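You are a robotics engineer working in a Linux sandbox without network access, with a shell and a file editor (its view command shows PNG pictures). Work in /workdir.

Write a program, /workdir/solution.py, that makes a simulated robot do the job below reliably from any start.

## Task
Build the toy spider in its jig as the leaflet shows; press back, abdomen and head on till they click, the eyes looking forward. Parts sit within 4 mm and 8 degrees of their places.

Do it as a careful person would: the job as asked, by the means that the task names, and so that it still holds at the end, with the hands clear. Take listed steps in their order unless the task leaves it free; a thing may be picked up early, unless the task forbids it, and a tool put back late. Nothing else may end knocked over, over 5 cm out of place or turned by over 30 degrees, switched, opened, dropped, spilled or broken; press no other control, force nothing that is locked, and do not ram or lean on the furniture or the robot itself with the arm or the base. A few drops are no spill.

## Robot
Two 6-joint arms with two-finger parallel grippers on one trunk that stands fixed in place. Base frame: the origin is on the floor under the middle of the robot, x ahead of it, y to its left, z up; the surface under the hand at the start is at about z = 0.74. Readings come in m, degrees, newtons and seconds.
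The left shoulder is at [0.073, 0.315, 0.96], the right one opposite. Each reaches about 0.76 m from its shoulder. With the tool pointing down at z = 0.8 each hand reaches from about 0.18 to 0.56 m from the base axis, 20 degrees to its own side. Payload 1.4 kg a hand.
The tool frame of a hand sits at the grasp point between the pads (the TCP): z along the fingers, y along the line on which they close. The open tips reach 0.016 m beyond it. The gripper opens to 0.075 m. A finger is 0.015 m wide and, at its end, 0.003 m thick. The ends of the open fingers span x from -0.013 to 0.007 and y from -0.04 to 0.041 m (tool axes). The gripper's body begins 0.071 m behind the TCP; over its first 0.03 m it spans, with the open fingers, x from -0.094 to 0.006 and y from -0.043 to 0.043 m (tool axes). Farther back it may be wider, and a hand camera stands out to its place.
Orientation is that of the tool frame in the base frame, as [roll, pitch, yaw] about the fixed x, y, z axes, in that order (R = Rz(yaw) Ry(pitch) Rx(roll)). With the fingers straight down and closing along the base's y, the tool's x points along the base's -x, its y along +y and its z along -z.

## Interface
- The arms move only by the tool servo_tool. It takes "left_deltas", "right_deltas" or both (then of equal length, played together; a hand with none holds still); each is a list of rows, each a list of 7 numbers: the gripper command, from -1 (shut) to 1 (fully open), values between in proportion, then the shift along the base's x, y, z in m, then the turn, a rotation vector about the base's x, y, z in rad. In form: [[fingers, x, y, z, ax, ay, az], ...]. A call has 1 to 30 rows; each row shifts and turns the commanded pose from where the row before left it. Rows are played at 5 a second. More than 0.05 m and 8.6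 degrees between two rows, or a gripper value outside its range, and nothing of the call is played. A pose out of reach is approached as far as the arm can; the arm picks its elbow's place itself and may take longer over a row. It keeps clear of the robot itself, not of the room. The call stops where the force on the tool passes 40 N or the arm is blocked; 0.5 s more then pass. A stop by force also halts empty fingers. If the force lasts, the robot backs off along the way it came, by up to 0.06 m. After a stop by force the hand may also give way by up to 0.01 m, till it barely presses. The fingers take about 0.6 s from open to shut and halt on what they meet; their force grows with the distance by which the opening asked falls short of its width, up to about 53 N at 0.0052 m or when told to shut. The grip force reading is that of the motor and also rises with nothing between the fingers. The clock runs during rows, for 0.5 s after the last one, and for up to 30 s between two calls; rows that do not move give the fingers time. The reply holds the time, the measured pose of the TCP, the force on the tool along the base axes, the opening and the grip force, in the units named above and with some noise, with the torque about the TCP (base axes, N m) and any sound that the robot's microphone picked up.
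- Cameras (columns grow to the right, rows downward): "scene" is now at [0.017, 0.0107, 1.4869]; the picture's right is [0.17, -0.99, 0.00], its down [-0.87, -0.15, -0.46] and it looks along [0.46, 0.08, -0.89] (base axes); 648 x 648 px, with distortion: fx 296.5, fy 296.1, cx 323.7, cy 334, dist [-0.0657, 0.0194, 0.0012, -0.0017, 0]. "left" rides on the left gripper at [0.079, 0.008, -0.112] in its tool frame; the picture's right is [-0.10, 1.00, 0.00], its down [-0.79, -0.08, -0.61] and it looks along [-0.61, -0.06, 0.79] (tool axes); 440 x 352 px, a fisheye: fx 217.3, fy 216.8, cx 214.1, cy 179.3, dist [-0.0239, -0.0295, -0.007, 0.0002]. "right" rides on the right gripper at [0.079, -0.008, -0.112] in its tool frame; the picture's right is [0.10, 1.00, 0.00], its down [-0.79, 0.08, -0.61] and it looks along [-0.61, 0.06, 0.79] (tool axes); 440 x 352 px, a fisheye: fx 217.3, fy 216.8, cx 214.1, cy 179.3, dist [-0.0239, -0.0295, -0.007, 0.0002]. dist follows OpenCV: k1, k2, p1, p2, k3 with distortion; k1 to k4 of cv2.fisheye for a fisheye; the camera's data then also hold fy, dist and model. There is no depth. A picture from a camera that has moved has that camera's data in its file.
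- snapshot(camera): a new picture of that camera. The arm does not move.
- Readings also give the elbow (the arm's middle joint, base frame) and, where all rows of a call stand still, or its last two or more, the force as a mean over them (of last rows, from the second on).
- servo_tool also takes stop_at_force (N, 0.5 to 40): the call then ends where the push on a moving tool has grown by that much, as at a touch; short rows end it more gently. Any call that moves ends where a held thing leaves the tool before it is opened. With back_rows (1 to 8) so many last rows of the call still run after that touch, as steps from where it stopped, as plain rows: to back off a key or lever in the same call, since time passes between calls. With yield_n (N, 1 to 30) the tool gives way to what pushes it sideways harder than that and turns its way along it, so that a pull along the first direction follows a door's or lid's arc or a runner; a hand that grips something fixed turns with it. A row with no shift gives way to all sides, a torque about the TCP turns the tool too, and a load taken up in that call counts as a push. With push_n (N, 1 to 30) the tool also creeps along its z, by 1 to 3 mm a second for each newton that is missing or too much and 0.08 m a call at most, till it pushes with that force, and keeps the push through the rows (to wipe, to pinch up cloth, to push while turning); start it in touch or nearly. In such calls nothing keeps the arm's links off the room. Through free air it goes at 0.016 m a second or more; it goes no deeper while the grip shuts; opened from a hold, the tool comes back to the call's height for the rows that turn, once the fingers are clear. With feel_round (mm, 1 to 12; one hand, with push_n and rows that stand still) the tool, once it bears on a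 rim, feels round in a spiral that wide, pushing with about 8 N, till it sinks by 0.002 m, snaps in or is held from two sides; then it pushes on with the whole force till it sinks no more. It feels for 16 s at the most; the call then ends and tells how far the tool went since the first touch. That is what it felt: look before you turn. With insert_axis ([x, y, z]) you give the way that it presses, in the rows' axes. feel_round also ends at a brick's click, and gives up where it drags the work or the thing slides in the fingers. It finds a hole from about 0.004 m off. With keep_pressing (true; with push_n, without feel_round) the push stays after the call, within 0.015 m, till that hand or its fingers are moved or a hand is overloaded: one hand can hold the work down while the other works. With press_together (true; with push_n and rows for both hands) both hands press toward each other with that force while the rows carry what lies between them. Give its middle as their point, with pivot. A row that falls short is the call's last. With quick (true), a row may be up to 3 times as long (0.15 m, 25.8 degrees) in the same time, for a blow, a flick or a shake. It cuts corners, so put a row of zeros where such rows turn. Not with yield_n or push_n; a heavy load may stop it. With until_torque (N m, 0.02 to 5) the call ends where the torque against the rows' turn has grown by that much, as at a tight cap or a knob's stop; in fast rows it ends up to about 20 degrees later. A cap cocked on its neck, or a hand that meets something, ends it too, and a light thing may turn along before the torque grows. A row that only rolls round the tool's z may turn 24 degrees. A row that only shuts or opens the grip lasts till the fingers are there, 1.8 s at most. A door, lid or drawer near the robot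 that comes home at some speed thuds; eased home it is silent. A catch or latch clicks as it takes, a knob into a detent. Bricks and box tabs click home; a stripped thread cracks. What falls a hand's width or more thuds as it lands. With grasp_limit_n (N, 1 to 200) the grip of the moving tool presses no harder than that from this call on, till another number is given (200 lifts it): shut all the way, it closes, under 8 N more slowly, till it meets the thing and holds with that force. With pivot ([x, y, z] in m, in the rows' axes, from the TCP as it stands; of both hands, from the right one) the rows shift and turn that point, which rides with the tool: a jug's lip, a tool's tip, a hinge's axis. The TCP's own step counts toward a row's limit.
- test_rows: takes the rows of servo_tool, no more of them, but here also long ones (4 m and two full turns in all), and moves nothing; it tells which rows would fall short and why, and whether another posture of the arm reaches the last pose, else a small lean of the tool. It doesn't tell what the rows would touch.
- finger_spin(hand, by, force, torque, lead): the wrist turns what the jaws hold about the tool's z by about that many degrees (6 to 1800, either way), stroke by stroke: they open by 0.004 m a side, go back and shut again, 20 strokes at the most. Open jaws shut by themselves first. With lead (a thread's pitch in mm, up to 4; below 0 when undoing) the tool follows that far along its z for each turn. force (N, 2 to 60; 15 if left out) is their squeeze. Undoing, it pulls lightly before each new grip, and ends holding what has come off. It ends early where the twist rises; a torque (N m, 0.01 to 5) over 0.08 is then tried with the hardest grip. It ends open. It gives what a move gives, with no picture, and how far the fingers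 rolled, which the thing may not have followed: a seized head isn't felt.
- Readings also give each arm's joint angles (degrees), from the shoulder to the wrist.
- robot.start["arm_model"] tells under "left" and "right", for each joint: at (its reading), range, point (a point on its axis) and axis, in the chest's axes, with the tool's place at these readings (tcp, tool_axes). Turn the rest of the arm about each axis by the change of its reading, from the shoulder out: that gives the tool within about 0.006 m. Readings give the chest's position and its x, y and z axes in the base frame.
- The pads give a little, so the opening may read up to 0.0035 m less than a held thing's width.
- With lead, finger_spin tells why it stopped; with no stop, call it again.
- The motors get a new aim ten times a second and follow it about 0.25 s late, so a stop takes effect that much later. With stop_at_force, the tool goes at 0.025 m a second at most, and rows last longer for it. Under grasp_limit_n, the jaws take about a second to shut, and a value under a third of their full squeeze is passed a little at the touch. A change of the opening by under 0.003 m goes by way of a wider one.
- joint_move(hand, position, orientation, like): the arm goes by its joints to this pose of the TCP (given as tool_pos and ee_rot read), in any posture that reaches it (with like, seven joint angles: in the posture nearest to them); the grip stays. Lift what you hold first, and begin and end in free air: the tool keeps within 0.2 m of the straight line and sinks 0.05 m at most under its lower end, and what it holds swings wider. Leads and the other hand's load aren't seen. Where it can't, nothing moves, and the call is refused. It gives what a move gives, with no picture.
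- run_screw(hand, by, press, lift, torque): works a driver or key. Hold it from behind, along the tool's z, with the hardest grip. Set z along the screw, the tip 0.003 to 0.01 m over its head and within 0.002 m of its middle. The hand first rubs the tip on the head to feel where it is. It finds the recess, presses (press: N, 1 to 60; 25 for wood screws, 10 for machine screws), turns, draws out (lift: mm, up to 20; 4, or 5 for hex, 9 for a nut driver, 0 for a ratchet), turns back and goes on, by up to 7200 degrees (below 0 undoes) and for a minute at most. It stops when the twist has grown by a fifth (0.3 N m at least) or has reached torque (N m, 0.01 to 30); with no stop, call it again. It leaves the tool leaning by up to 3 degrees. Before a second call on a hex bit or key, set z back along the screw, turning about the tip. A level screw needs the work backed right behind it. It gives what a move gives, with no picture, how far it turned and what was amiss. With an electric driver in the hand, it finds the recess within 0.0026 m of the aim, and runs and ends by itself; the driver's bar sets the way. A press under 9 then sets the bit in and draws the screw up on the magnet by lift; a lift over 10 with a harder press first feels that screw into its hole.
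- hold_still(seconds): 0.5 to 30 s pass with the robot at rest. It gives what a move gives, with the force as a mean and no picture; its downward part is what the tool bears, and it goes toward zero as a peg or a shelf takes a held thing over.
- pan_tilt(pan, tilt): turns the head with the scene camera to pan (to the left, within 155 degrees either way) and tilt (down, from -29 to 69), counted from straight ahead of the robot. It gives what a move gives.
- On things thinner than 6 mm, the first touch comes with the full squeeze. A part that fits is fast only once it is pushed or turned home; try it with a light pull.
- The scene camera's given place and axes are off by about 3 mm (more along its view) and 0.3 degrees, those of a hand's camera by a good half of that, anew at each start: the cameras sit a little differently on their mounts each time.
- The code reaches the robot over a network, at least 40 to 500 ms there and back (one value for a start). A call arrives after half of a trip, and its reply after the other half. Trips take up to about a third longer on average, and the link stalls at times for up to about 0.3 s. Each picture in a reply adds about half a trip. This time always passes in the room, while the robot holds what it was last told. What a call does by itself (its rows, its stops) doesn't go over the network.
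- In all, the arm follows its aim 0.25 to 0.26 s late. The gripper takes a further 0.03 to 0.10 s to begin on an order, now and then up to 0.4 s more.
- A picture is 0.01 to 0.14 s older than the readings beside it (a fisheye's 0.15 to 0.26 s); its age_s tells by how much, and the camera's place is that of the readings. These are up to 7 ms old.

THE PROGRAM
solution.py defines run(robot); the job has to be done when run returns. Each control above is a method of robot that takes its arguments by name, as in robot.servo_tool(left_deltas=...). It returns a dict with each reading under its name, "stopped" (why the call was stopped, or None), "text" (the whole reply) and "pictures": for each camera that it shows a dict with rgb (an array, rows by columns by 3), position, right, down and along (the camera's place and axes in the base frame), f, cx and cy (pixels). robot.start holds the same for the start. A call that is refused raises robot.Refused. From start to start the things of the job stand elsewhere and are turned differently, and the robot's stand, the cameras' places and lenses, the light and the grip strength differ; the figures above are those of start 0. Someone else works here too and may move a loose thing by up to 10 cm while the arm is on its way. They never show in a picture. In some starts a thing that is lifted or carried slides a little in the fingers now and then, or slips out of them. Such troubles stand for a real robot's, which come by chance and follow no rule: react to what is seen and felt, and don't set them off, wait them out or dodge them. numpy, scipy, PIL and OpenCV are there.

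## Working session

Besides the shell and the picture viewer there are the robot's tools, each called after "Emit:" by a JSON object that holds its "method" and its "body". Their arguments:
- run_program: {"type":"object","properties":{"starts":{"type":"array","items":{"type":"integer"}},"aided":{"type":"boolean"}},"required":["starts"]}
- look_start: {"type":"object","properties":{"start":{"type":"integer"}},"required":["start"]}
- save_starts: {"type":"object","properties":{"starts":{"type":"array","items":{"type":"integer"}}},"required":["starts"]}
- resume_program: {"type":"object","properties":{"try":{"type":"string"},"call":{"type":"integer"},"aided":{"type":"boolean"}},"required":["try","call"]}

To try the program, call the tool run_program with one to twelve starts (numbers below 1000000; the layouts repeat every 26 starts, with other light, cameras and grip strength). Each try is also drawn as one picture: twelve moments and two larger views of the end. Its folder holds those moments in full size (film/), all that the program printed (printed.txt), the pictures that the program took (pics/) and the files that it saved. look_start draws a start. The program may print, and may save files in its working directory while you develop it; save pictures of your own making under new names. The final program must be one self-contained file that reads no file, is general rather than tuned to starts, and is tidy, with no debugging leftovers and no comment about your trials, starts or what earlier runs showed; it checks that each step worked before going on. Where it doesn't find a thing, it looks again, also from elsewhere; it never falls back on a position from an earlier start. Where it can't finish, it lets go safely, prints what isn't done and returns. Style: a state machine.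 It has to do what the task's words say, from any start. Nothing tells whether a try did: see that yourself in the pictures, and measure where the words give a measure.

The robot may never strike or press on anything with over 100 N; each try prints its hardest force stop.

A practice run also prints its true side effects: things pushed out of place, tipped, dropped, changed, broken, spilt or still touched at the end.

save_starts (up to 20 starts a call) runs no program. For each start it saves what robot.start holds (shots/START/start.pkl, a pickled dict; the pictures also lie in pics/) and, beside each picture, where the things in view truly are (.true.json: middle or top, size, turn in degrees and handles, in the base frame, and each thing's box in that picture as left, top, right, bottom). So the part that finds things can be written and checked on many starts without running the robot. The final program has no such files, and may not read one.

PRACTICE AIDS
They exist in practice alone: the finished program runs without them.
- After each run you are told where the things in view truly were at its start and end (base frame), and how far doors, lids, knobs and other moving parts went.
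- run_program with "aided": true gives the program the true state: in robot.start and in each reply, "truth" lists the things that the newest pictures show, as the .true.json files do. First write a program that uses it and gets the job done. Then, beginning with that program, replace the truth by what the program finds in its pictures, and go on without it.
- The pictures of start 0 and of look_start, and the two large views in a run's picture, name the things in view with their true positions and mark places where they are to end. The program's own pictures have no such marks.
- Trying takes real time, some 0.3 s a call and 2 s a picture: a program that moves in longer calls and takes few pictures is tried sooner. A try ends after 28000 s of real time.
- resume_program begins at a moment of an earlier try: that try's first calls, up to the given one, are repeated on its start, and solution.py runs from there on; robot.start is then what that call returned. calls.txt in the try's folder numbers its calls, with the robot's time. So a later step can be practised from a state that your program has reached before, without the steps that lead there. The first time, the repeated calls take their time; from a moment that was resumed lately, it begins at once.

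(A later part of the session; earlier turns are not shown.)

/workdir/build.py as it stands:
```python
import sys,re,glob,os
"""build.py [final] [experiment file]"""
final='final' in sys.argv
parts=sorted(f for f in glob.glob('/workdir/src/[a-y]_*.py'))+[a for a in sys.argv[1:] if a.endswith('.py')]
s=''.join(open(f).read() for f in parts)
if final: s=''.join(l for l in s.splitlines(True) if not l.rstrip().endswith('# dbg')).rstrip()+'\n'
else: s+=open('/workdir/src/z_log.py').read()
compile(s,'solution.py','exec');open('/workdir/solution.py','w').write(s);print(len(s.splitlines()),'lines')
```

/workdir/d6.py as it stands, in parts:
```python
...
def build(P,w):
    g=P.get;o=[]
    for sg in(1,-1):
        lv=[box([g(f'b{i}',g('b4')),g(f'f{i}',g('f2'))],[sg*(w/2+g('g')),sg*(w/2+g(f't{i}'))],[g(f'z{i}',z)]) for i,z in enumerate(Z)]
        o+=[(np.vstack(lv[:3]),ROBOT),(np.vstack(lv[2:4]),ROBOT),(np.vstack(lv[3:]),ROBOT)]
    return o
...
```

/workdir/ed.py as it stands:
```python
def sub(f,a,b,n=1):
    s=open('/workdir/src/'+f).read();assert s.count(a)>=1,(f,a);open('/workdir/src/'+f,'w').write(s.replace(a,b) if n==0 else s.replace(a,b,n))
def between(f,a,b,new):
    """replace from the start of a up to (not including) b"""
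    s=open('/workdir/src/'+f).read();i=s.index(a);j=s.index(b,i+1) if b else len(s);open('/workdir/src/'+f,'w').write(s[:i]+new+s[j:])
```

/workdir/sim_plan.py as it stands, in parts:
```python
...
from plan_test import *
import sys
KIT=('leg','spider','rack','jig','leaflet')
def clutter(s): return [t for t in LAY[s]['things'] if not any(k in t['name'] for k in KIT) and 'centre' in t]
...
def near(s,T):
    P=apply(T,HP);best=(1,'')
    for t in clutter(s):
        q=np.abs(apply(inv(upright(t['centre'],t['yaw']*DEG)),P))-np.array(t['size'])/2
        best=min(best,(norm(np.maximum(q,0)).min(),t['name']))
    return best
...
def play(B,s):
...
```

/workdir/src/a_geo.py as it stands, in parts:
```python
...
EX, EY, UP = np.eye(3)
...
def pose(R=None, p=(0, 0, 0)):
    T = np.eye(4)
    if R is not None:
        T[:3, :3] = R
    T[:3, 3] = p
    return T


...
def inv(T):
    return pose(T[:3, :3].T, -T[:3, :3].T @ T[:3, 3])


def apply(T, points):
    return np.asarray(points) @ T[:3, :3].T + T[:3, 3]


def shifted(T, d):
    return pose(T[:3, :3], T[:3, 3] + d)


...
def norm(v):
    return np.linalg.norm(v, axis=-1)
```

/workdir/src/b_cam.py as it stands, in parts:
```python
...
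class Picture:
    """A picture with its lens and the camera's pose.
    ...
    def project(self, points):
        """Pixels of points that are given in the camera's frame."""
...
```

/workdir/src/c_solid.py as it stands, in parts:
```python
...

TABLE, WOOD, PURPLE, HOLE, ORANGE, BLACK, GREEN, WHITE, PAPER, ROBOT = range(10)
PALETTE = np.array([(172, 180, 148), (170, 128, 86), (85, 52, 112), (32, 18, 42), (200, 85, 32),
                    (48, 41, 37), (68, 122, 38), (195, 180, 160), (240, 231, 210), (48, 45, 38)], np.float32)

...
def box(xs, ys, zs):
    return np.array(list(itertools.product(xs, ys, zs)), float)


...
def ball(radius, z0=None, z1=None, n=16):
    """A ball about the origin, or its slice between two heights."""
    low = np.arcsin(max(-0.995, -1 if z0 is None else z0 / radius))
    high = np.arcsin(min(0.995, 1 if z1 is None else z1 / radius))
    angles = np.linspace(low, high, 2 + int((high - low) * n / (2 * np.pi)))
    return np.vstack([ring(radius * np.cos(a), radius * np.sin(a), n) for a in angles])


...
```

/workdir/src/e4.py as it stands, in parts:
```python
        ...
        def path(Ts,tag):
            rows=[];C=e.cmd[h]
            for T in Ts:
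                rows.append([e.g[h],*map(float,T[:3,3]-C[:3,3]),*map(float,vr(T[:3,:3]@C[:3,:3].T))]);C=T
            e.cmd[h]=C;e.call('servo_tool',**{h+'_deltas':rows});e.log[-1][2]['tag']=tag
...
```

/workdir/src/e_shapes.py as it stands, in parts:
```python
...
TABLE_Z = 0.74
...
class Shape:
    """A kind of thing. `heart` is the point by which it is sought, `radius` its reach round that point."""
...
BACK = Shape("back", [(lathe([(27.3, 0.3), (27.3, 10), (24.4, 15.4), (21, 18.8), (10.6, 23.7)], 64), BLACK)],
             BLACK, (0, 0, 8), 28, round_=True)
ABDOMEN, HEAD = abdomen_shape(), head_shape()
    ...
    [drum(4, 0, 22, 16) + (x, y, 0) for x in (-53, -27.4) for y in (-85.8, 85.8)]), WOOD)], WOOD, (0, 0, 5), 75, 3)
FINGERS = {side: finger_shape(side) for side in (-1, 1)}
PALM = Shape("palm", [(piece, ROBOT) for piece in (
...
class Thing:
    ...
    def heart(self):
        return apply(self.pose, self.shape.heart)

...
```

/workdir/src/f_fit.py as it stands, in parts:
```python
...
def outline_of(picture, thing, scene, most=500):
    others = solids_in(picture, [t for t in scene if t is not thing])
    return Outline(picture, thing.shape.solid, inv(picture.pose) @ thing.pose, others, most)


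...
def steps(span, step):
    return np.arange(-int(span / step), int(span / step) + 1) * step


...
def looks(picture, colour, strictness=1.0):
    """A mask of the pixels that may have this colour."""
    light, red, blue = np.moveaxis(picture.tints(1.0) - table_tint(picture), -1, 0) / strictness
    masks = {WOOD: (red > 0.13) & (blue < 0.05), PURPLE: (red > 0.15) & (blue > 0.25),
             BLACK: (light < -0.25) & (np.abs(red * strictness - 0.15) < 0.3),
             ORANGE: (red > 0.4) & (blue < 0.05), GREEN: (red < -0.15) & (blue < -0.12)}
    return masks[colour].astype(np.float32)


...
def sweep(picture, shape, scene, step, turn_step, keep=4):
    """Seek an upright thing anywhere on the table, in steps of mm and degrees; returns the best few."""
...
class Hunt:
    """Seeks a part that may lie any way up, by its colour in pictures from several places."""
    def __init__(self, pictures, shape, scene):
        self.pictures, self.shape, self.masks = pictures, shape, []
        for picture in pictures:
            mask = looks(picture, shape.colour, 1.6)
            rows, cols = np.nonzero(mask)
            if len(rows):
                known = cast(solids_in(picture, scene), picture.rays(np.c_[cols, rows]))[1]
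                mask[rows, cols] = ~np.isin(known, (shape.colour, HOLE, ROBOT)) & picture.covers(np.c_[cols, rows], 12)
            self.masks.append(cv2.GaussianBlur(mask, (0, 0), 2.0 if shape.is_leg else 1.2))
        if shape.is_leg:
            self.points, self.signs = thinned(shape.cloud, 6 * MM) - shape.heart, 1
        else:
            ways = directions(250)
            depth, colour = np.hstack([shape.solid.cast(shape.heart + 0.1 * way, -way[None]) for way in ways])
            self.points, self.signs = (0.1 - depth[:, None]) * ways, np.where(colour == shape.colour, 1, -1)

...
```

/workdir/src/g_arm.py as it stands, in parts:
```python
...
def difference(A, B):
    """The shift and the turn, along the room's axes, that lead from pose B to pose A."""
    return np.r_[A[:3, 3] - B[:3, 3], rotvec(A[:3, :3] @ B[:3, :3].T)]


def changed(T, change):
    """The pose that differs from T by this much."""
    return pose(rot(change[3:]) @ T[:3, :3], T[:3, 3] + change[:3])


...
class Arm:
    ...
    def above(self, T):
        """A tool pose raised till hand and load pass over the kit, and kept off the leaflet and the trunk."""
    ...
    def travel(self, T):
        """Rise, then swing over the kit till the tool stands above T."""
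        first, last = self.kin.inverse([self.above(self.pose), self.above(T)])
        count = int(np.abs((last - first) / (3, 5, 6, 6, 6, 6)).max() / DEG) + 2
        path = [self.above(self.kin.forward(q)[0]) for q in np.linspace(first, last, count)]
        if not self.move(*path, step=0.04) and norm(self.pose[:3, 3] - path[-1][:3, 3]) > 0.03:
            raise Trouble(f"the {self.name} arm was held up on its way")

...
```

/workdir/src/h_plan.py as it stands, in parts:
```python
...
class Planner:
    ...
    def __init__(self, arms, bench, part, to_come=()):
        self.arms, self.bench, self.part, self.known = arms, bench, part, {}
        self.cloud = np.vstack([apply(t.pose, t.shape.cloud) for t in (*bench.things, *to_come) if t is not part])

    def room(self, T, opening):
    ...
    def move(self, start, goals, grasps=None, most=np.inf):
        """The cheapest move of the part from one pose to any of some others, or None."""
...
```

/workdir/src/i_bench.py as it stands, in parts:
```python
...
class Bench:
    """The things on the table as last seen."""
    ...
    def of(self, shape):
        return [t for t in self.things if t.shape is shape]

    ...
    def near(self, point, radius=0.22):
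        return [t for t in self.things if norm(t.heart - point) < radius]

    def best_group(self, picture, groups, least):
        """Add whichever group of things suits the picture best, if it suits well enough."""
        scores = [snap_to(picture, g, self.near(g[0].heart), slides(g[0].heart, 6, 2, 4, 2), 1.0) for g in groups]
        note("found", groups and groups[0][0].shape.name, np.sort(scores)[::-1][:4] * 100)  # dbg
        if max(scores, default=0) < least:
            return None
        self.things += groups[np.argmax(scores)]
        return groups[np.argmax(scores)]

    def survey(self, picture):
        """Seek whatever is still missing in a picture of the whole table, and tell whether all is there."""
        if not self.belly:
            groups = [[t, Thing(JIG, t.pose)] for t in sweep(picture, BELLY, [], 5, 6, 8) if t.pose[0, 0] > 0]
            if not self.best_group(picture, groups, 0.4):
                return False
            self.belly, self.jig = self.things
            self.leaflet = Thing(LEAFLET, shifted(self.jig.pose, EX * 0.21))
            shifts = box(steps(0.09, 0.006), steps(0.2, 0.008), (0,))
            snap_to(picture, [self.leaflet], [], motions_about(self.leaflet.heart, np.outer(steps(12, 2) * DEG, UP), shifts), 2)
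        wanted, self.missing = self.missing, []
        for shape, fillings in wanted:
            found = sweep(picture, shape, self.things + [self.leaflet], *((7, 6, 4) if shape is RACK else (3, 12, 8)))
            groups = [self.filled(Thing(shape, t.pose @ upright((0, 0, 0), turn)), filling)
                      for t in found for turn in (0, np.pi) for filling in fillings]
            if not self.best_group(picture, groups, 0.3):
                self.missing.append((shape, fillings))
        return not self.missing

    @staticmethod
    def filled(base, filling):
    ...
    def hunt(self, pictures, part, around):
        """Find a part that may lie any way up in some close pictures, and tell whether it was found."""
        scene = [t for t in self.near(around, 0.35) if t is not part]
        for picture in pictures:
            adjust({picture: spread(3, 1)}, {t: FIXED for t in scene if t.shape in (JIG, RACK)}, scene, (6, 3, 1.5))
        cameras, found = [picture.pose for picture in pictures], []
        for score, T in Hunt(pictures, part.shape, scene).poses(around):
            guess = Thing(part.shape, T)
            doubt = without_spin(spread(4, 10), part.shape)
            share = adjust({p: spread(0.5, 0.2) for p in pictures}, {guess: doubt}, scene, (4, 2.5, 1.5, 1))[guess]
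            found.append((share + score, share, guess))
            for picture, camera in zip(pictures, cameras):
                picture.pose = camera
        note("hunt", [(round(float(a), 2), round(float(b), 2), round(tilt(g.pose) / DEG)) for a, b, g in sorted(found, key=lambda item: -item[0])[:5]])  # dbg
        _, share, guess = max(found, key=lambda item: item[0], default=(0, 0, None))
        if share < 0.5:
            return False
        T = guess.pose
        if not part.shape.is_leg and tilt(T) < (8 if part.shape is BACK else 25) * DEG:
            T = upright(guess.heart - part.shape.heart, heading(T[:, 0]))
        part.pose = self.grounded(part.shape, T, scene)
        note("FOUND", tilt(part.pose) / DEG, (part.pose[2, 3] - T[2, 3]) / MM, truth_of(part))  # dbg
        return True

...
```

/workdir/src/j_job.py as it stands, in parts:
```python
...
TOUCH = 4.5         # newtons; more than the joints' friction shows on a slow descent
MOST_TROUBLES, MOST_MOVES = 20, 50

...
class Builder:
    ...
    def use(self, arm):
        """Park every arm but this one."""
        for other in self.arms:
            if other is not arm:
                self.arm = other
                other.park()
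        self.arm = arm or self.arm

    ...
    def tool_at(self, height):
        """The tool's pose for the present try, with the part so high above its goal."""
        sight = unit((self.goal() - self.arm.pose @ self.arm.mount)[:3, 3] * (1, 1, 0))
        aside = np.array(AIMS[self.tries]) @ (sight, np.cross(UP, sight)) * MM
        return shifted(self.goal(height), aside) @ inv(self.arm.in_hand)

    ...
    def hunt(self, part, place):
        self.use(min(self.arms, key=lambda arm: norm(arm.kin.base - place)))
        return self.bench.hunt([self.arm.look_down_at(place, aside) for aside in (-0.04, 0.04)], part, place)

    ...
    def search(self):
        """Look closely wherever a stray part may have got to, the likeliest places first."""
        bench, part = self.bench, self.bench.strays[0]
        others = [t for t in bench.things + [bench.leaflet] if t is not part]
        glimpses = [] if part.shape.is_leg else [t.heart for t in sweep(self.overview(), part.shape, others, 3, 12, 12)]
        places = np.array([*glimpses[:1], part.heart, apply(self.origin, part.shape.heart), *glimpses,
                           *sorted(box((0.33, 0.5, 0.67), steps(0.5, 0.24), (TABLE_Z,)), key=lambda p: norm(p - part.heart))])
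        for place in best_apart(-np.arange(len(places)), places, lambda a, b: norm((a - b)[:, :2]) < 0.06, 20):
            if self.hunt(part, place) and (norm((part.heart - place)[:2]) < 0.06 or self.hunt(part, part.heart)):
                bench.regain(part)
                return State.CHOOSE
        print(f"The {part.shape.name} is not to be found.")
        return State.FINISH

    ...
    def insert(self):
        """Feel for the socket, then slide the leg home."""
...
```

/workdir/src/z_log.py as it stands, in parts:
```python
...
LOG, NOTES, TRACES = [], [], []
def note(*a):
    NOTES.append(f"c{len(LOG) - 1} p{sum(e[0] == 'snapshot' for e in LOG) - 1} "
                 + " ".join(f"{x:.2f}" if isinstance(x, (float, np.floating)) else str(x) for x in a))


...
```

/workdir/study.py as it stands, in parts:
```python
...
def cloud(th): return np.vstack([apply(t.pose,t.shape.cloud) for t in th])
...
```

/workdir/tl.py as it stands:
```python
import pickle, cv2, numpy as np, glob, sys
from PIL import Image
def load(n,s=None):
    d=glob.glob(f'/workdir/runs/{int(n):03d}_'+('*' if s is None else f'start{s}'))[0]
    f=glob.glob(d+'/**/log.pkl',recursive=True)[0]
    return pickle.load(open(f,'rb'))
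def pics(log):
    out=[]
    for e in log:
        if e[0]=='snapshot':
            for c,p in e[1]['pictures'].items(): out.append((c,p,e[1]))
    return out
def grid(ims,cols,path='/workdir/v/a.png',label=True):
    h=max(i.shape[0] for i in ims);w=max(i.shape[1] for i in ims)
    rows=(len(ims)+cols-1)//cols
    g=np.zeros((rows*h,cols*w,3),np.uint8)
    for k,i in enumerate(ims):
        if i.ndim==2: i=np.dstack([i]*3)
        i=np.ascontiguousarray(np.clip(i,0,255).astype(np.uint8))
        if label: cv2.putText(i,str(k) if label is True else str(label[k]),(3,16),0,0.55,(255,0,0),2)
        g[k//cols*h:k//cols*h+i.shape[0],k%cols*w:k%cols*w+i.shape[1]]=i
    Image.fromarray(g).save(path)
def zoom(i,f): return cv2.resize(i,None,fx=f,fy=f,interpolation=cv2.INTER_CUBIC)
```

```bash
cd /workdir && sed -n 5,12p dev.py && python3 - <<'EOF'
s=open('sim_plan.py').read()
s=s.replace("import sys\n","import sys,dev\nNOTES=[]\ndev.note=lambda *a:NOTES.append(' '.join(map(str,a)))\n")
open('sim_plan.py','w').write(s)
EOF
(python3 sim_plan.py $(seq 0 12) > /tmp/p1 2>&1 & python3 sim_plan.py $(seq 13 25) > /tmp/p2 2>&1; wait); cat /tmp/p1 /tmp/p2 | cut -c1-200 | tail -30
```

```text
def note(*a): print(*a)
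for f in sorted(glob.glob('/workdir/src/[a-y]_*.py')): exec(compile(open(f).read(),f,'exec'))
np.set_printoptions(precision=3,suppress=True,linewidth=200)
def shots(log):
    out=[];last=log[0][1]
    for e in log:
        if e[0]=='snapshot':
            for c,p in e[1]['pictures'].items():
 0 Lr23 Lr23 Rr56 Lr51 Rr51 RS37 Lr31 Lr22 bL20/14 aL30/16 hL10/5  38treat i 4
 1 bL54~/25 Lr32 Lr41 Rr37 Rr41 Rr36 RF20 Lr41 LS41 bL30/21 aR45/23 hL20/12  8ball of 5
 2 Lr32 Rr23 Rr23 Rr23 Rr22 Rr22 Lr31 Rr51 bR20/13 aR30/12 hR5/8  58ball of 4
 3 Lr32 Rr27 Rr23 Rr23 Rr22 Rr31 Lr31 Rr51 bR20/13 aR30/12 hL45~/32 hL20/12  94ball of 5
 4 Lr12 Lr15 Rr46 Lr19 Rr46 Lr56 Lr14 Lr14 bL40/25 aL30/12 hR45~/44 hL0/6  104ball of 8
 5 Lr15 Lr15 Rr41 Rr51 Rr41 RS37 Lr18 Lr27 bR40/23 aL35/17 hL5/7  39treat i 4
 6 Lr23 LF15 Rr27 Rr32 Rr31 RS49 Lr27 Rr51 bR45/33 aR35/16 hL30/15  147ball of 3
 7 bL54~/30 Lr15 Lr15 Rr41 Rr51 Rr41 RS41 Lr18 Lr18 bL0/8 aL40/26 hL30/11  41treat i 5
 8 Lr32 Lr41 Rr37 Rr41 Rr36 RF20 Lr36 LS49 bL35/21 aR45/24 hR45~/38 hL20/17  20ball of 6
 9 Lr23 Lr27 Rr27 Rr32 Rr27 RF10 Lr27 Lr46 bL20/15 aL30/15 hR0~/14 hR15/9  58ball of 7
10 aR30~/11 Lr37 Lr41 Rr51 Rr61 Rr51 RS49 Lr41 Lr60 bL35/25 aL48/39 hR0~/16 hL20/39  18treat i 13
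11 Lr32 Lr41 Rr37 Rr41 Rr36 RF20 Lr36 LF20 bL30/21 aR40/24 hL20/10  67ball of 5
12 Lr15 Lr15 Rr41 Rr51 Rr41 RS41 Lr18 Lr18 bL25/15 aL30/12 hL10/23  34treat i 3
13 Lr15 Lr19 Lr15 Lr23 Rr46 Lr31 Lr36 Lr27 bL0/8 aL30/12 hL5/7  128ball of 5
14 Lr15 Lr15 Rr41 Lr41 Rr41 RS37 Lr18 Lr18 bL20/13 aL30/21 hL5/8  51ball of 5
15 Lr23 Lr27 Rr27 Rr32 Rr27 RF10 Lr27 Rr56 bL40/24 aR45/27 hR15/9  111ball of 2
16 Lr19 Lr19 Lr23 RS37 Rr31 Lr31 Lr22 Lr22 bL15/11 aR40/19 hL20/36  90ball of 5
17 hR45~/59 Lr27 Lr32 Rr41 Rr51 Rr41 RS37 Lr31 Lr46 bL30/17 aL40/19 hL15/10  44treat i 4
18 aR57~/31 Lr32 Lr41 Rr37 Rr41 Rr36 RS38 Lr36 LS39 bL30/21 aL40/24 hL30/13  11ball of 10
19 Lr23 Lr27 Rr27 Rr32 Rr31 RS37 Lr27 LF10 bL25/15 aR35/14 hR20~/16 hR15/9  70ball of 6
20 Lr15 Lr15 Rr41 Rr51 Rr41 RS38 Lr18 Lr18 bL10/10 aL30/12 hR51/26  41treat i 4
21 hL57~/53 Lr41 Lr51 Rr27 Rr32 Rr31 Rr51 Lr41 LS41 bR30/18 aR40/19 hL35/17  193window  5
22 bR45~/21 Lr32 LF20 Rr23 Rr23 Rr22 Rr22 Lr31 LF15 bR20/13 aR30/13 hR20~/9 hR5/7  170treat i 9
23 hR57~/54 Lr27 Lr32 Rr41 Lr32 Rr41 Lr56 Lr31 Lr46 bL45/36 aR48/32 hL15/16  102ball of 5
24 Lr32 Rr37 Rr37 Rr41 Rr36 RS39 Lr36 Rr60 bL45/28 aR45/24 hR25/12  41treat i 4
25 Lr23 Lr27 Rr27 Rr32 Rr27 RF10 Lr27 Lr46 bL25/15 aR48/38 hR45~/29 hL5/19  68ball of 5
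```

```bash
cd /workdir && cat tl.py | head -30; python3 - <<'EOF'
from tl import *
ims=[]
for s in (8,11,5,16):
    L=load(14,s);p=[e[1]['pictures']['scene'] for e in L if e[0]=='snapshot' and 'scene' in e[1]['pictures']][0]
    ims.append(np.asarray(p['rgb'])[90:470])
im=np.vstack([np.hstack(ims[:2]),np.hstack(ims[2:])])
cv2.imwrite('v/a.png',im[...,::-1])
EOF
```

```text
import pickle, cv2, numpy as np, glob, sys
from PIL import Image
def load(n,s=None):
    d=glob.glob(f'/workdir/runs/{int(n):03d}_'+('*' if s is None else f'start{s}'))[0]
    f=glob.glob(d+'/**/log.pkl',recursive=True)[0]
    return pickle.load(open(f,'rb'))
def pics(log):
    out=[]
    for e in log:
        if e[0]=='snapshot':
            for c,p in e[1]['pictures'].items(): out.append((c,p,e[1]))
    return out
def grid(ims,cols,path='/workdir/v/a.png',label=True):
    h=max(i.shape[0] for i in ims);w=max(i.shape[1] for i in ims)
    rows=(len(ims)+cols-1)//cols
    g=np.zeros((rows*h,cols*w,3),np.uint8)
    for k,i in enumerate(ims):
        if i.ndim==2: i=np.dstack([i]*3)
        i=np.ascontiguousarray(np.clip(i,0,255).astype(np.uint8))
        if label: cv2.putText(i,str(k) if label is True else str(label[k]),(3,16),0,0.55,(255,0,0),2)
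        g[k//cols*h:k//cols*h+i.shape[0],k%cols*w:k%cols*w+i.shape[1]]=i
    Image.fromarray(g).save(path)
def zoom(i,f): return cv2.resize(i,None,fx=f,fy=f,interpolation=cv2.INTER_CUBIC)
```

View /workdir/v/a.png

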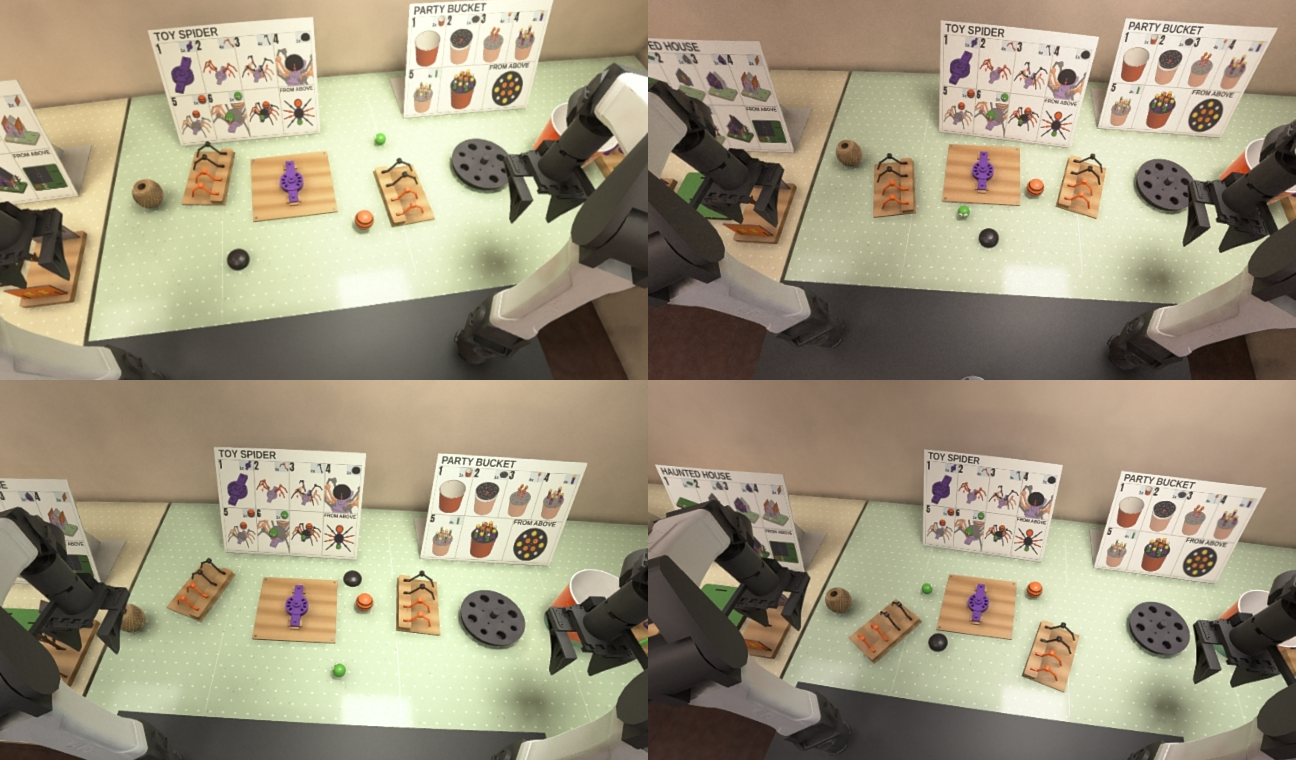

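```bash
cd /workdir && python3 - <<'EOF'
s=open('sim_plan.py').read()
s=s.replace("""        best=min(best,(norm(np.maximum(q,0)).min(),t['name']))""","""        d=norm(np.maximum(q,0)).min()
        if 'twine' in t['name']: d=norm(P-t['centre']).min()-.037
        if 'insert' in t['name']: d=np.hypot(np.maximum(norm((P-t['centre'])[:,:2])-.089,0),np.maximum(q[:,2],0)).min()
        best=min(best,(d,t['name']))""").replace("KIT=('leg','spider','rack','jig','leaflet')","KIT=('leg','spider')")
open('sim_plan.py','w').write(s)
EOF
(python3 sim_plan.py 0 1 5 8 > /tmp/p1 2>&1 & python3 sim_plan.py 10 12 18 > /tmp/p2 2>&1; wait); cat /tmp/p1 /tmp/p2 | cut -c1-200 | tail -30; python3 - <<'EOF'
import pickle,collections,numpy as np
LAY=pickle.load(open('/workdir/lay.pkl','rb'));D=collections.defaultdict(list)
for s in range(26):
    for t in LAY[s]['things']:
        if 'centre' in t: D[t['name']].append(list(t['centre'])+list(t['size']))
for k,v in D.items(): v=np.array(v);print(k,len(v),v.min(0)[:3],v.max(0))
EOF
```

```text
 0 Lr23 Lr23 Rr56 Lr51 Rr51 RS37 Lr31 Lr22 bL20/14 aL30/16 hL10/5  38treat i 5
 1 bL54~/25 Lr32 Lr41 Rr37 Rr41 Rr36 RF20 Lr41 LS41 bL30/21 aR45/23 hL20/12  18ball of 7
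 5 Lr15 Lr15 Rr41 Rr51 Rr41 RS37 Lr18 Lr27 bR40/23 aL35/17 hL5/7  39treat i 4
 8 Lr32 Lr41 Rr37 Rr41 Rr36 RF20 Lr36 LS49 bL35/21 aR45/24 hR45~/38 hL20/17  32ball of 7
10 aR30~/11 Lr37 Lr41 Rr51 Rr61 Rr51 RS49 Lr41 Lr60 bL35/25 aL48/39 hR0~/16 hL20/39  18treat i 12
12 Lr15 Lr15 Rr41 Rr51 Rr41 RS41 Lr18 Lr18 bL25/15 aL30/12 hL10/23  44treat i 4
18 aR57~/31 Lr32 Lr41 Rr37 Rr41 Rr36 RS38 Lr36 LS39 bL30/21 aL40/24 hL30/13  23ball of 8
short leg 104 [ 0.302 -0.373  0.775] [0.59  0.447 0.775 0.08  0.012 0.06 ]
long leg 104 [ 0.389 -0.352  0.777] [0.682 0.461 0.777 0.096 0.012 0.064]
spider back 26 [ 0.301 -0.155  0.752] [0.763 0.371 0.752 0.056 0.056 0.024]
spider abdomen 26 [ 0.243 -0.383  0.764] [0.747 0.08  0.764 0.05  0.05  0.048]
spider head 26 [ 0.229 -0.306  0.756] [0.713 0.223 0.756 0.034 0.034 0.033]
treat insert 11 [ 0.495 -0.59   0.764] [ 0.595 -0.39   0.764  0.178  0.178  0.049]
house side 16 [0.26  0.57  0.779] [0.31  0.77  0.779 0.102 0.004 0.07 ]
bare tree 16 [0.335 0.57  0.796] [0.385 0.77  0.796 0.052 0.004 0.104]
party bucket 4 [ 0.495 -0.725  0.812] [ 0.545 -0.625  0.812  0.174  0.174  0.144]
slotted block 15 [0.335 0.57  0.748] [0.385 0.77  0.748 0.122 0.19  0.016]
window gable 13 [0.41  0.57  0.811] [0.46  0.72  0.811 0.11  0.004 0.134]
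ball of twine 19 [0.431 0.334 0.776] [0.581 0.594 0.776 0.074 0.074 0.072]
leg block 21 [ 0.368 -0.335  0.751] [0.578 0.42  0.751 0.12  0.184 0.022]
spider belly 10 [ 0.508 -0.045  0.762] [0.608 0.155 0.762 0.064 0.137 0.032]
```

```bash
cd /workdir && cat > /tmp/e.py <<'EOF'
import sys; sys.path.insert(0,'/workdir')
from ed import *
sub('e_shapes.py','''FINGERS = {''','''TWINE = Shape("twine", [(ball(37, n=32) + (0, 0, 36), WOOD)], WOOD, (0, 0, 36), 37, 4, round_=True)
FINGERS = {''')
sub('i_bench.py','''                self.missing.append((shape, fillings))
''','''                self.missing.append((shape, fillings))
        if not self.missing and not self.of(TWINE):     # no part of the kit, but it would roll away at a touch
            self.best_group(picture, [[t] for t in sweep(picture, TWINE, self.things + [self.leaflet], 5, 12)], 0.45)
''')
sub('f_fit.py','(shape.colour, HOLE, ROBOT)','(shape.colour, HOLE, PAPER, ROBOT)')
sub('i_bench.py','Hunt(pictures, part.shape, scene)','Hunt(pictures, part.shape, scene + [self.leaflet])')
sub('j_job.py','''        self.use(min(self.arms, key=lambda arm: norm(arm.kin.base - place)))
''','''        """Seek a part round a place, without taking the hand among the tall things beside the work."""
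        place = np.clip(place, *(self.bench.belly.heart + WORK_AREA))
        self.use(min(self.arms, key=lambda arm: norm(arm.kin.base - place)))
''')
sub('j_job.py','''MOST_TROUBLES, MOST''','''WORK_AREA = np.array([(-0.45, -0.4, -1), (0.1, 0.4, 1)])      # round the jig
MOST_TROUBLES, MOST''')
sub('j_job.py','''        places = np.array([*glimpses[:1], part.heart, apply(self.origin, part.shape.heart), *glimpses,
                           *sorted(box((0.33, 0.5, 0.67), steps(0.5, 0.24), (TABLE_Z,)), key=lambda p: norm(p - part.heart))])
''','''        grid = sorted(bench.belly.heart + box((-0.2, 0.05), steps(0.4, 0.19), (0,)), key=lambda p: norm(p - part.heart))
        places = np.array([*glimpses[:1], part.heart, apply(self.origin, part.shape.heart), *glimpses, *grid])
''')
sub('j_job.py','others, 3, 12, 12)]','others, 3, 12)]')
EOF
python3 /tmp/e.py; cat > t4.py <<'EOF'
"""survey on the first scene picture of logged runs"""
from dev import *
import dev
N=[];dev.note=lambda *a:N.append(a)
for d in sorted(sum((glob.glob(f'runs/{int(r):03d}_*') for r in sys.argv[1:]),[])):
    L=pickle.load(open(d+'/log.pkl','rb'));r=[e[1] for e in L if e[0]=='snapshot' and 'scene' in e[1]['pictures']][0]
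    del N[:];t0=time.time();b=Bench();ok=b.survey(Picture(r['pictures']['scene']));out=[]
    for sh,n in((TWINE,'twine'),(BACK,'back'),(HEAD,'head'),(ABDOMEN,'abdomen')):
        tr=[t for t in r.get('truth',[]) if t['name'].endswith(n)];f=b.of(sh)
        out.append(f"{n[:2]} "+(f"{norm((f[0].heart-tr[0]['centre'])[:2])*1000:.0f}" if f and tr else f"{f and f[0].heart[:2]}{tr and tr[0]['centre'][:2]}"))
    print(d[5:],ok,*out,*[f"{str(a[1])[:2]}{np.round(a[2][:2]).astype(int)}" for a in N],round(time.time()-t0))
EOF
(python3 t4.py 14 > /tmp/p1 2>&1 & python3 t4.py 11 12 > /tmp/p2 2>&1; wait); cat /tmp/p1 /tmp/p2 | cut -c1-200 | tail -30
```

```text
014_start11 True tw [0.587 0.407][] ba 4 he 4 ab 1 be[73 18] ra[56 56] ra[50 49] ab[61 60] ba[95 95] he[63 62] tw[82 76] 4
014_start12 True tw 7 ba 7 he 6 ab 7 be[75 21] ra[58 58] ra[58 58] ab[76 75] ba[96 96] he[81 81] tw[73 69] 3
014_start13 True tw 1010 ba 5 he 3 ab 4 be[79 19] ra[61 60] ra[57 57] ab[78 78] ba[95 95] he[88 87] tw[64 63] 3
014_start14 True tw 165 ba 11 he 4 ab 6 be[81 22] ra[58 57] ra[49 48] ab[74 63] ba[96 96] he[76 73] tw[74 69] 3
014_start15 True tw 235 ba 2 he 1 ab 1 be[73 16] ra[60 60] ra[55 55] ab[68 65] ba[95 95] he[85 85] tw[74 71] 4
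014_start16 True tw 7 ba 4 he 5 ab 5 be[76 25] ra[56 55] ra[50 50] ab[67 66] ba[95 95] he[86 85] tw[78 66] 4
014_start2 True tw 3 ba 2 he 3 ab 4 be[70 22] ra[64 64] ra[50 49] ab[62 59] ba[94 94] he[82 81] tw[80 68] 5
014_start5 True tw 1053 ba 1 he 1 ab 3 be[74 18] ra[58 58] ra[51 50] ab[62 60] ba[95 95] he[83 83] tw[65 60] 5
014_start6 True tw 655 ba 9 he 10 ab 5 be[77 16] ra[61 61] ra[55 55] ab[66 63] ba[96 96] he[81 79] tw[75 65] 4
014_start7 True tw 10 ba 6 he 4 ab 8 be[77 22] ra[57 57] ra[47 47] ab[53 50] ba[96 96] he[75 74] tw[79 67] 4
014_start8 True tw [0.539 0.236][] ba 4 he 6 ab 5 be[71 18] ra[55 54] ra[42 42] ab[46 39] ba[95 95] he[82 82] tw[77 77] 4
014_start9 True tw 4 ba 1 he 1 ab 1 be[75 14] ra[61 61] ra[56 56] ab[66 58] ba[96 96] he[86 86] tw[78 65] 5
011_start21 True tw [0.466 0.185][] ba 7 he 9 ab 8 be[74 20] ra[63 63] ra[57 57] ab[64 60] ba[95 95] he[82 82] tw[80 76] 6
012_start0 True tw 180 ba 5 he 4 ab 6 be[71 22] ra[56 56] ra[39 39] ab[47 46] ba[95 95] he[67 64] tw[73 70] 3
012_start1 True tw 152 ba 3 he 2 ab 3 be[72 31] ra[61 61] ra[57 56] ab[73 61] ba[96 96] he[84 84] tw[77 71] 4
012_start10 True tw 214 ba 6 he 7 ab 8 be[77 19] ra[55 53] ra[49 49] ab[66 62] ba[94 94] he[88 88] tw[77 74] 4
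012_start3 True tw 2 ba 4 he 2 ab 3 be[72 14] ra[60 60] ra[51 50] ab[67 61] ba[95 95] he[85 85] tw[80 74] 5
012_start4 True tw 1211 ba 11 he 13 ab 10 be[71 20] ra[54 52] ra[38 38] ab[54 49] ba[96 96] he[80 79] tw[71 70] 4
012_start7 True tw 10 ba 6 he 4 ab 8 be[77 22] ra[57 57] ra[47 47] ab[53 50] ba[96 96] he[75 74] tw[79 67] 4
```

```bash
cd /workdir && cat > t5.py <<'EOF'
from dev import *
import dev
N=[];dev.note=lambda *a:N.append(a);ims=[]
for rr,s in((14,14),(14,15),(14,6),(14,8),(12,0),(12,1)):
    L=load(rr,s);r=[e[1] for e in L if e[0]=='snapshot' and 'scene' in e[1]['pictures']][0]
    b=Bench();p=Picture(r['pictures']['scene']);ok=b.survey(p);im=p.rgb.astype(np.uint8).copy()
    for t in b.of(TWINE):
        o=outline_of(p,t,[]);
        for u,v in p.project(apply(inv(p.pose)@t.pose,o.points)): im[int(v+.5),int(u+.5)]=(255,0,255)
    ims.append(im[110:400,40:472])
grid(ims,3)
EOF
python3 t5.py
```

```text
(no output)
```

View /workdir/v/a.png

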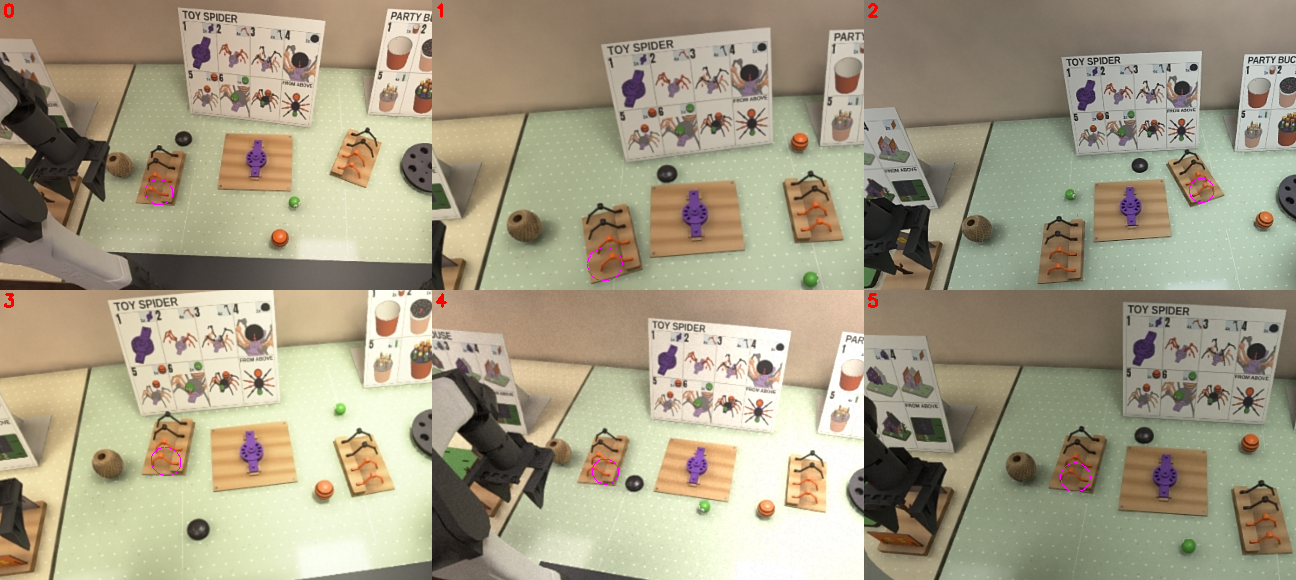

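```bash
cd /workdir && cat > /tmp/e.py <<'EOF'
import sys; sys.path.insert(0,'/workdir')
from ed import *
sub('e_shapes.py','(0, 0, 36), WOOD)], WOOD,','(0, 0, 36), BROWN)], BROWN,')
sub('c_solid.py','WHITE, PAPER, ROBOT = range(10)','WHITE, PAPER, BROWN, ROBOT = range(11)')
sub('c_solid.py','''(200, 85, 32),
                    (48, 41, 37), (68''','''(200, 85, 32), (48, 41, 37),
                    (68''')
sub('c_solid.py','(240, 231, 210), ','(240, 231, 210), (105, 80, 52), ')
between('f_fit.py','    masks = {WOOD','    return masks','''    masks = {WOOD: (red > 0.13) & (blue < 0.05), BROWN: (red > 0.13) & (blue < 0.05) & (light < -0.15),
             ORANGE: (red > 0.4) & (blue < 0.05), BLACK: (np.abs(red * strictness - 0.15) < 0.3) & (light < -0.25),
             PURPLE: (red > 0.15) & (blue > 0.25), GREEN: (red < -0.15) & (blue < -0.12)}
''')
EOF
python3 /tmp/e.py; (python3 t4.py 14 > /tmp/p1 2>&1 & python3 t4.py 11 12 > /tmp/p2 2>&1; wait); cat /tmp/p1 /tmp/p2 | sed 's/ ba .*tw\[/ tw[/' | cut -c1-200 | tail -30
```

```text
014_start11 True tw [0.584 0.407][] tw[79 73] 5
014_start12 True tw 6 tw[71 69] 4
014_start13 True tw 1011 tw[71 60] 4
014_start14 True tw 1023 tw[71 65] 4
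014_start15 True tw 2 tw[74 67] 4
014_start16 True tw 6 tw[83 72] 4
014_start2 True tw 5 tw[75 65] 4
014_start5 True tw 1053 tw[70 66] 3
014_start6 True tw 1042 tw[72 69] 4
014_start7 True tw 9 tw[88 72] 4
014_start8 True tw [0.552 0.39 ][] tw[81 71] 4
014_start9 True tw 4 tw[80 68] 5
011_start21 True tw [0.537 0.372][] tw[74 67] 5
012_start0 True tw 1023 tw[71 67] 3
012_start1 True tw 4 tw[75 70] 5
012_start10 True tw 9 tw[85 73] 4
012_start3 True tw 1 tw[80 68] 5
012_start4 True tw 1064 tw[71 58] 4
012_start7 True tw 9 tw[88 72] 4
```

```bash
cd /workdir && cat > /tmp/e.py <<'EOF'
import sys; sys.path.insert(0,'/workdir')
from ed import *
sub('i_bench.py','''            self.best_group(picture, [[t] for t in sweep(picture, TWINE, self.things + [self.leaflet], 5, 12)], 0.45)
''','''            found = sweep(picture, TWINE, self.things + [self.leaflet], 5, 12, 8)
            self.best_group(picture, [[t] for t in found if self.near(t.heart, 0.25)], 0.55)
''')
EOF
python3 /tmp/e.py; (python3 t4.py 14 > /tmp/p1 2>&1 & python3 t4.py 11 12 > /tmp/p2 2>&1; wait); cat /tmp/p1 /tmp/p2 | sed 's/ ba .*\(tw\|\[\]\)\[/ tw[/' | cut -c1-200 | tail -30 | tr '\n' ';'
```

```text
014_start11 True tw [0.584 0.407][] tw[79 35] 6;014_start12 True tw 6 tw[71 46] 5;014_start13 True tw [][0.504, 0.581] tw[52 41] 5;014_start14 True tw 3 tw[61 44] 5;014_start15 True tw 2 tw[74 35] 6;014_start16 True tw 6 tw[83 50] 5;014_start2 True tw 5 tw[75 45] 5;014_start5 True tw [][0.428, 0.552] tw[51 46] 4;014_start6 True tw 9 tw[66 53] 4;014_start7 True tw 9 tw[88 39] 4;014_start8 True tw [0.552 0.39 ][] tw[81 23] 4;014_start9 True tw 4 tw[80 51] 4;011_start21 True tw [0.537 0.372][] tw[74 39] 6;012_start0 True tw [][0.527, 0.59] tw[52 50] 5;012_start1 True tw 4 tw[75 36] 7;012_start10 True tw 9 tw[85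 53] 6;012_start3 True tw 1 tw[80 46] 6;012_start4 True tw [][0.431, 0.594] tw[39] 4;012_start7 True tw 9 tw[88 39] 4;
```

```bash
cd /workdir && cat > /tmp/e.py <<'EOF'
import sys; sys.path.insert(0,'/workdir')
from ed import *
sub('i_bench.py','''[[t] for t in found if self.near(t.heart, 0.25)], 0.55)''','''[[t] for t in found if 0.04 < norm((self.cloud() - t.heart)[:, :2]).min() < 0.2], 0.55)''')
sub('i_bench.py','''    def best_group(''','''    def cloud(self, without=None, to_come=()):
        return np.vstack([apply(t.pose, t.shape.cloud) for t in (*self.things, *to_come) if t is not without])

    def best_group(''')
sub('h_plan.py','''        self.arms, self.bench, self.part, self.known = arms, bench, part, {}
        self.cloud = np.vstack([apply(t.pose, t.shape.cloud) for t in (*bench.things, *to_come) if t is not part])
''','''        self.arms, self.bench, self.part, self.cloud, self.known = arms, bench, part, bench.cloud(part, to_come), {}
''')
EOF
python3 /tmp/e.py; (python3 t4.py 14 > /tmp/p1 2>&1 & python3 t4.py 11 12 > /tmp/p2 2>&1; wait); cat /tmp/p1 /tmp/p2 | sed 's/ ba .*\(tw\|\[\]\)\[/ tw[/' | cut -c1-200 | tail -30 | tr '\n' ';'
cat > src/m1.py <<'EOF'


# ---- experiment: parts are dropped on purpose, to practise the search
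DROPPED = set()


def mishap(b):
    arm, part = b.arm, b.part
    if part.shape in DROPPED or not b.base:
        return
    DROPPED.add(part.shape)
    rng = np.random.default_rng(int(abs(part.pose[0, 3]) * 1e6))
    T = shifted(arm.pose, UP * rng.uniform(0.003, 0.045))
    if rng.random() < 0.4:
        A = arm.above(arm.pose); B = arm.above(b.tool_at(0))
        arm.travel(changed(A, difference(B, A) * rng.uniform(0.2, 1)))
    else:
        arm.move(T, step=0.02)
    note("DROP", part.shape.name, part.heart * 1000)
    arm.opening = arm.width + 0.012; arm.held_width = 1
    arm.play([np.zeros(6)] * 2)
EOF
python3 build.py src/m1.py
```

```text
014_start11 True tw [0.584 0.407][] tw[79] 5;014_start12 True tw 6 tw[71] 4;014_start13 True tw [][0.504, 0.581] tw[52] 4;014_start14 True tw 3 tw[61] 3;014_start15 True tw 2 tw[74] 4;014_start16 True tw 6 tw[83] 4;014_start2 True tw 5 tw[75] 4;014_start5 True tw 1053 tw[70 51] 4;014_start6 True tw 9 tw[66] 4;014_start7 True tw 9 tw[88] 4;014_start8 True tw [0.552 0.39 ][] tw[81] 4;014_start9 True tw 4 tw[80] 4;011_start21 True tw [0.537 0.372][] tw[74] 5;012_start0 True tw [][0.527, 0.59] tw[50] 3;012_start1 True tw 4 tw[75] 4;012_start10 True tw 9 tw[85 40] 4;012_start3 True tw 1 tw[80] 4;012_start4 True tw [][0.431, 0.594] tw[] 4;012_start7 True tw 9 tw[88] 4;1865 lines
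```

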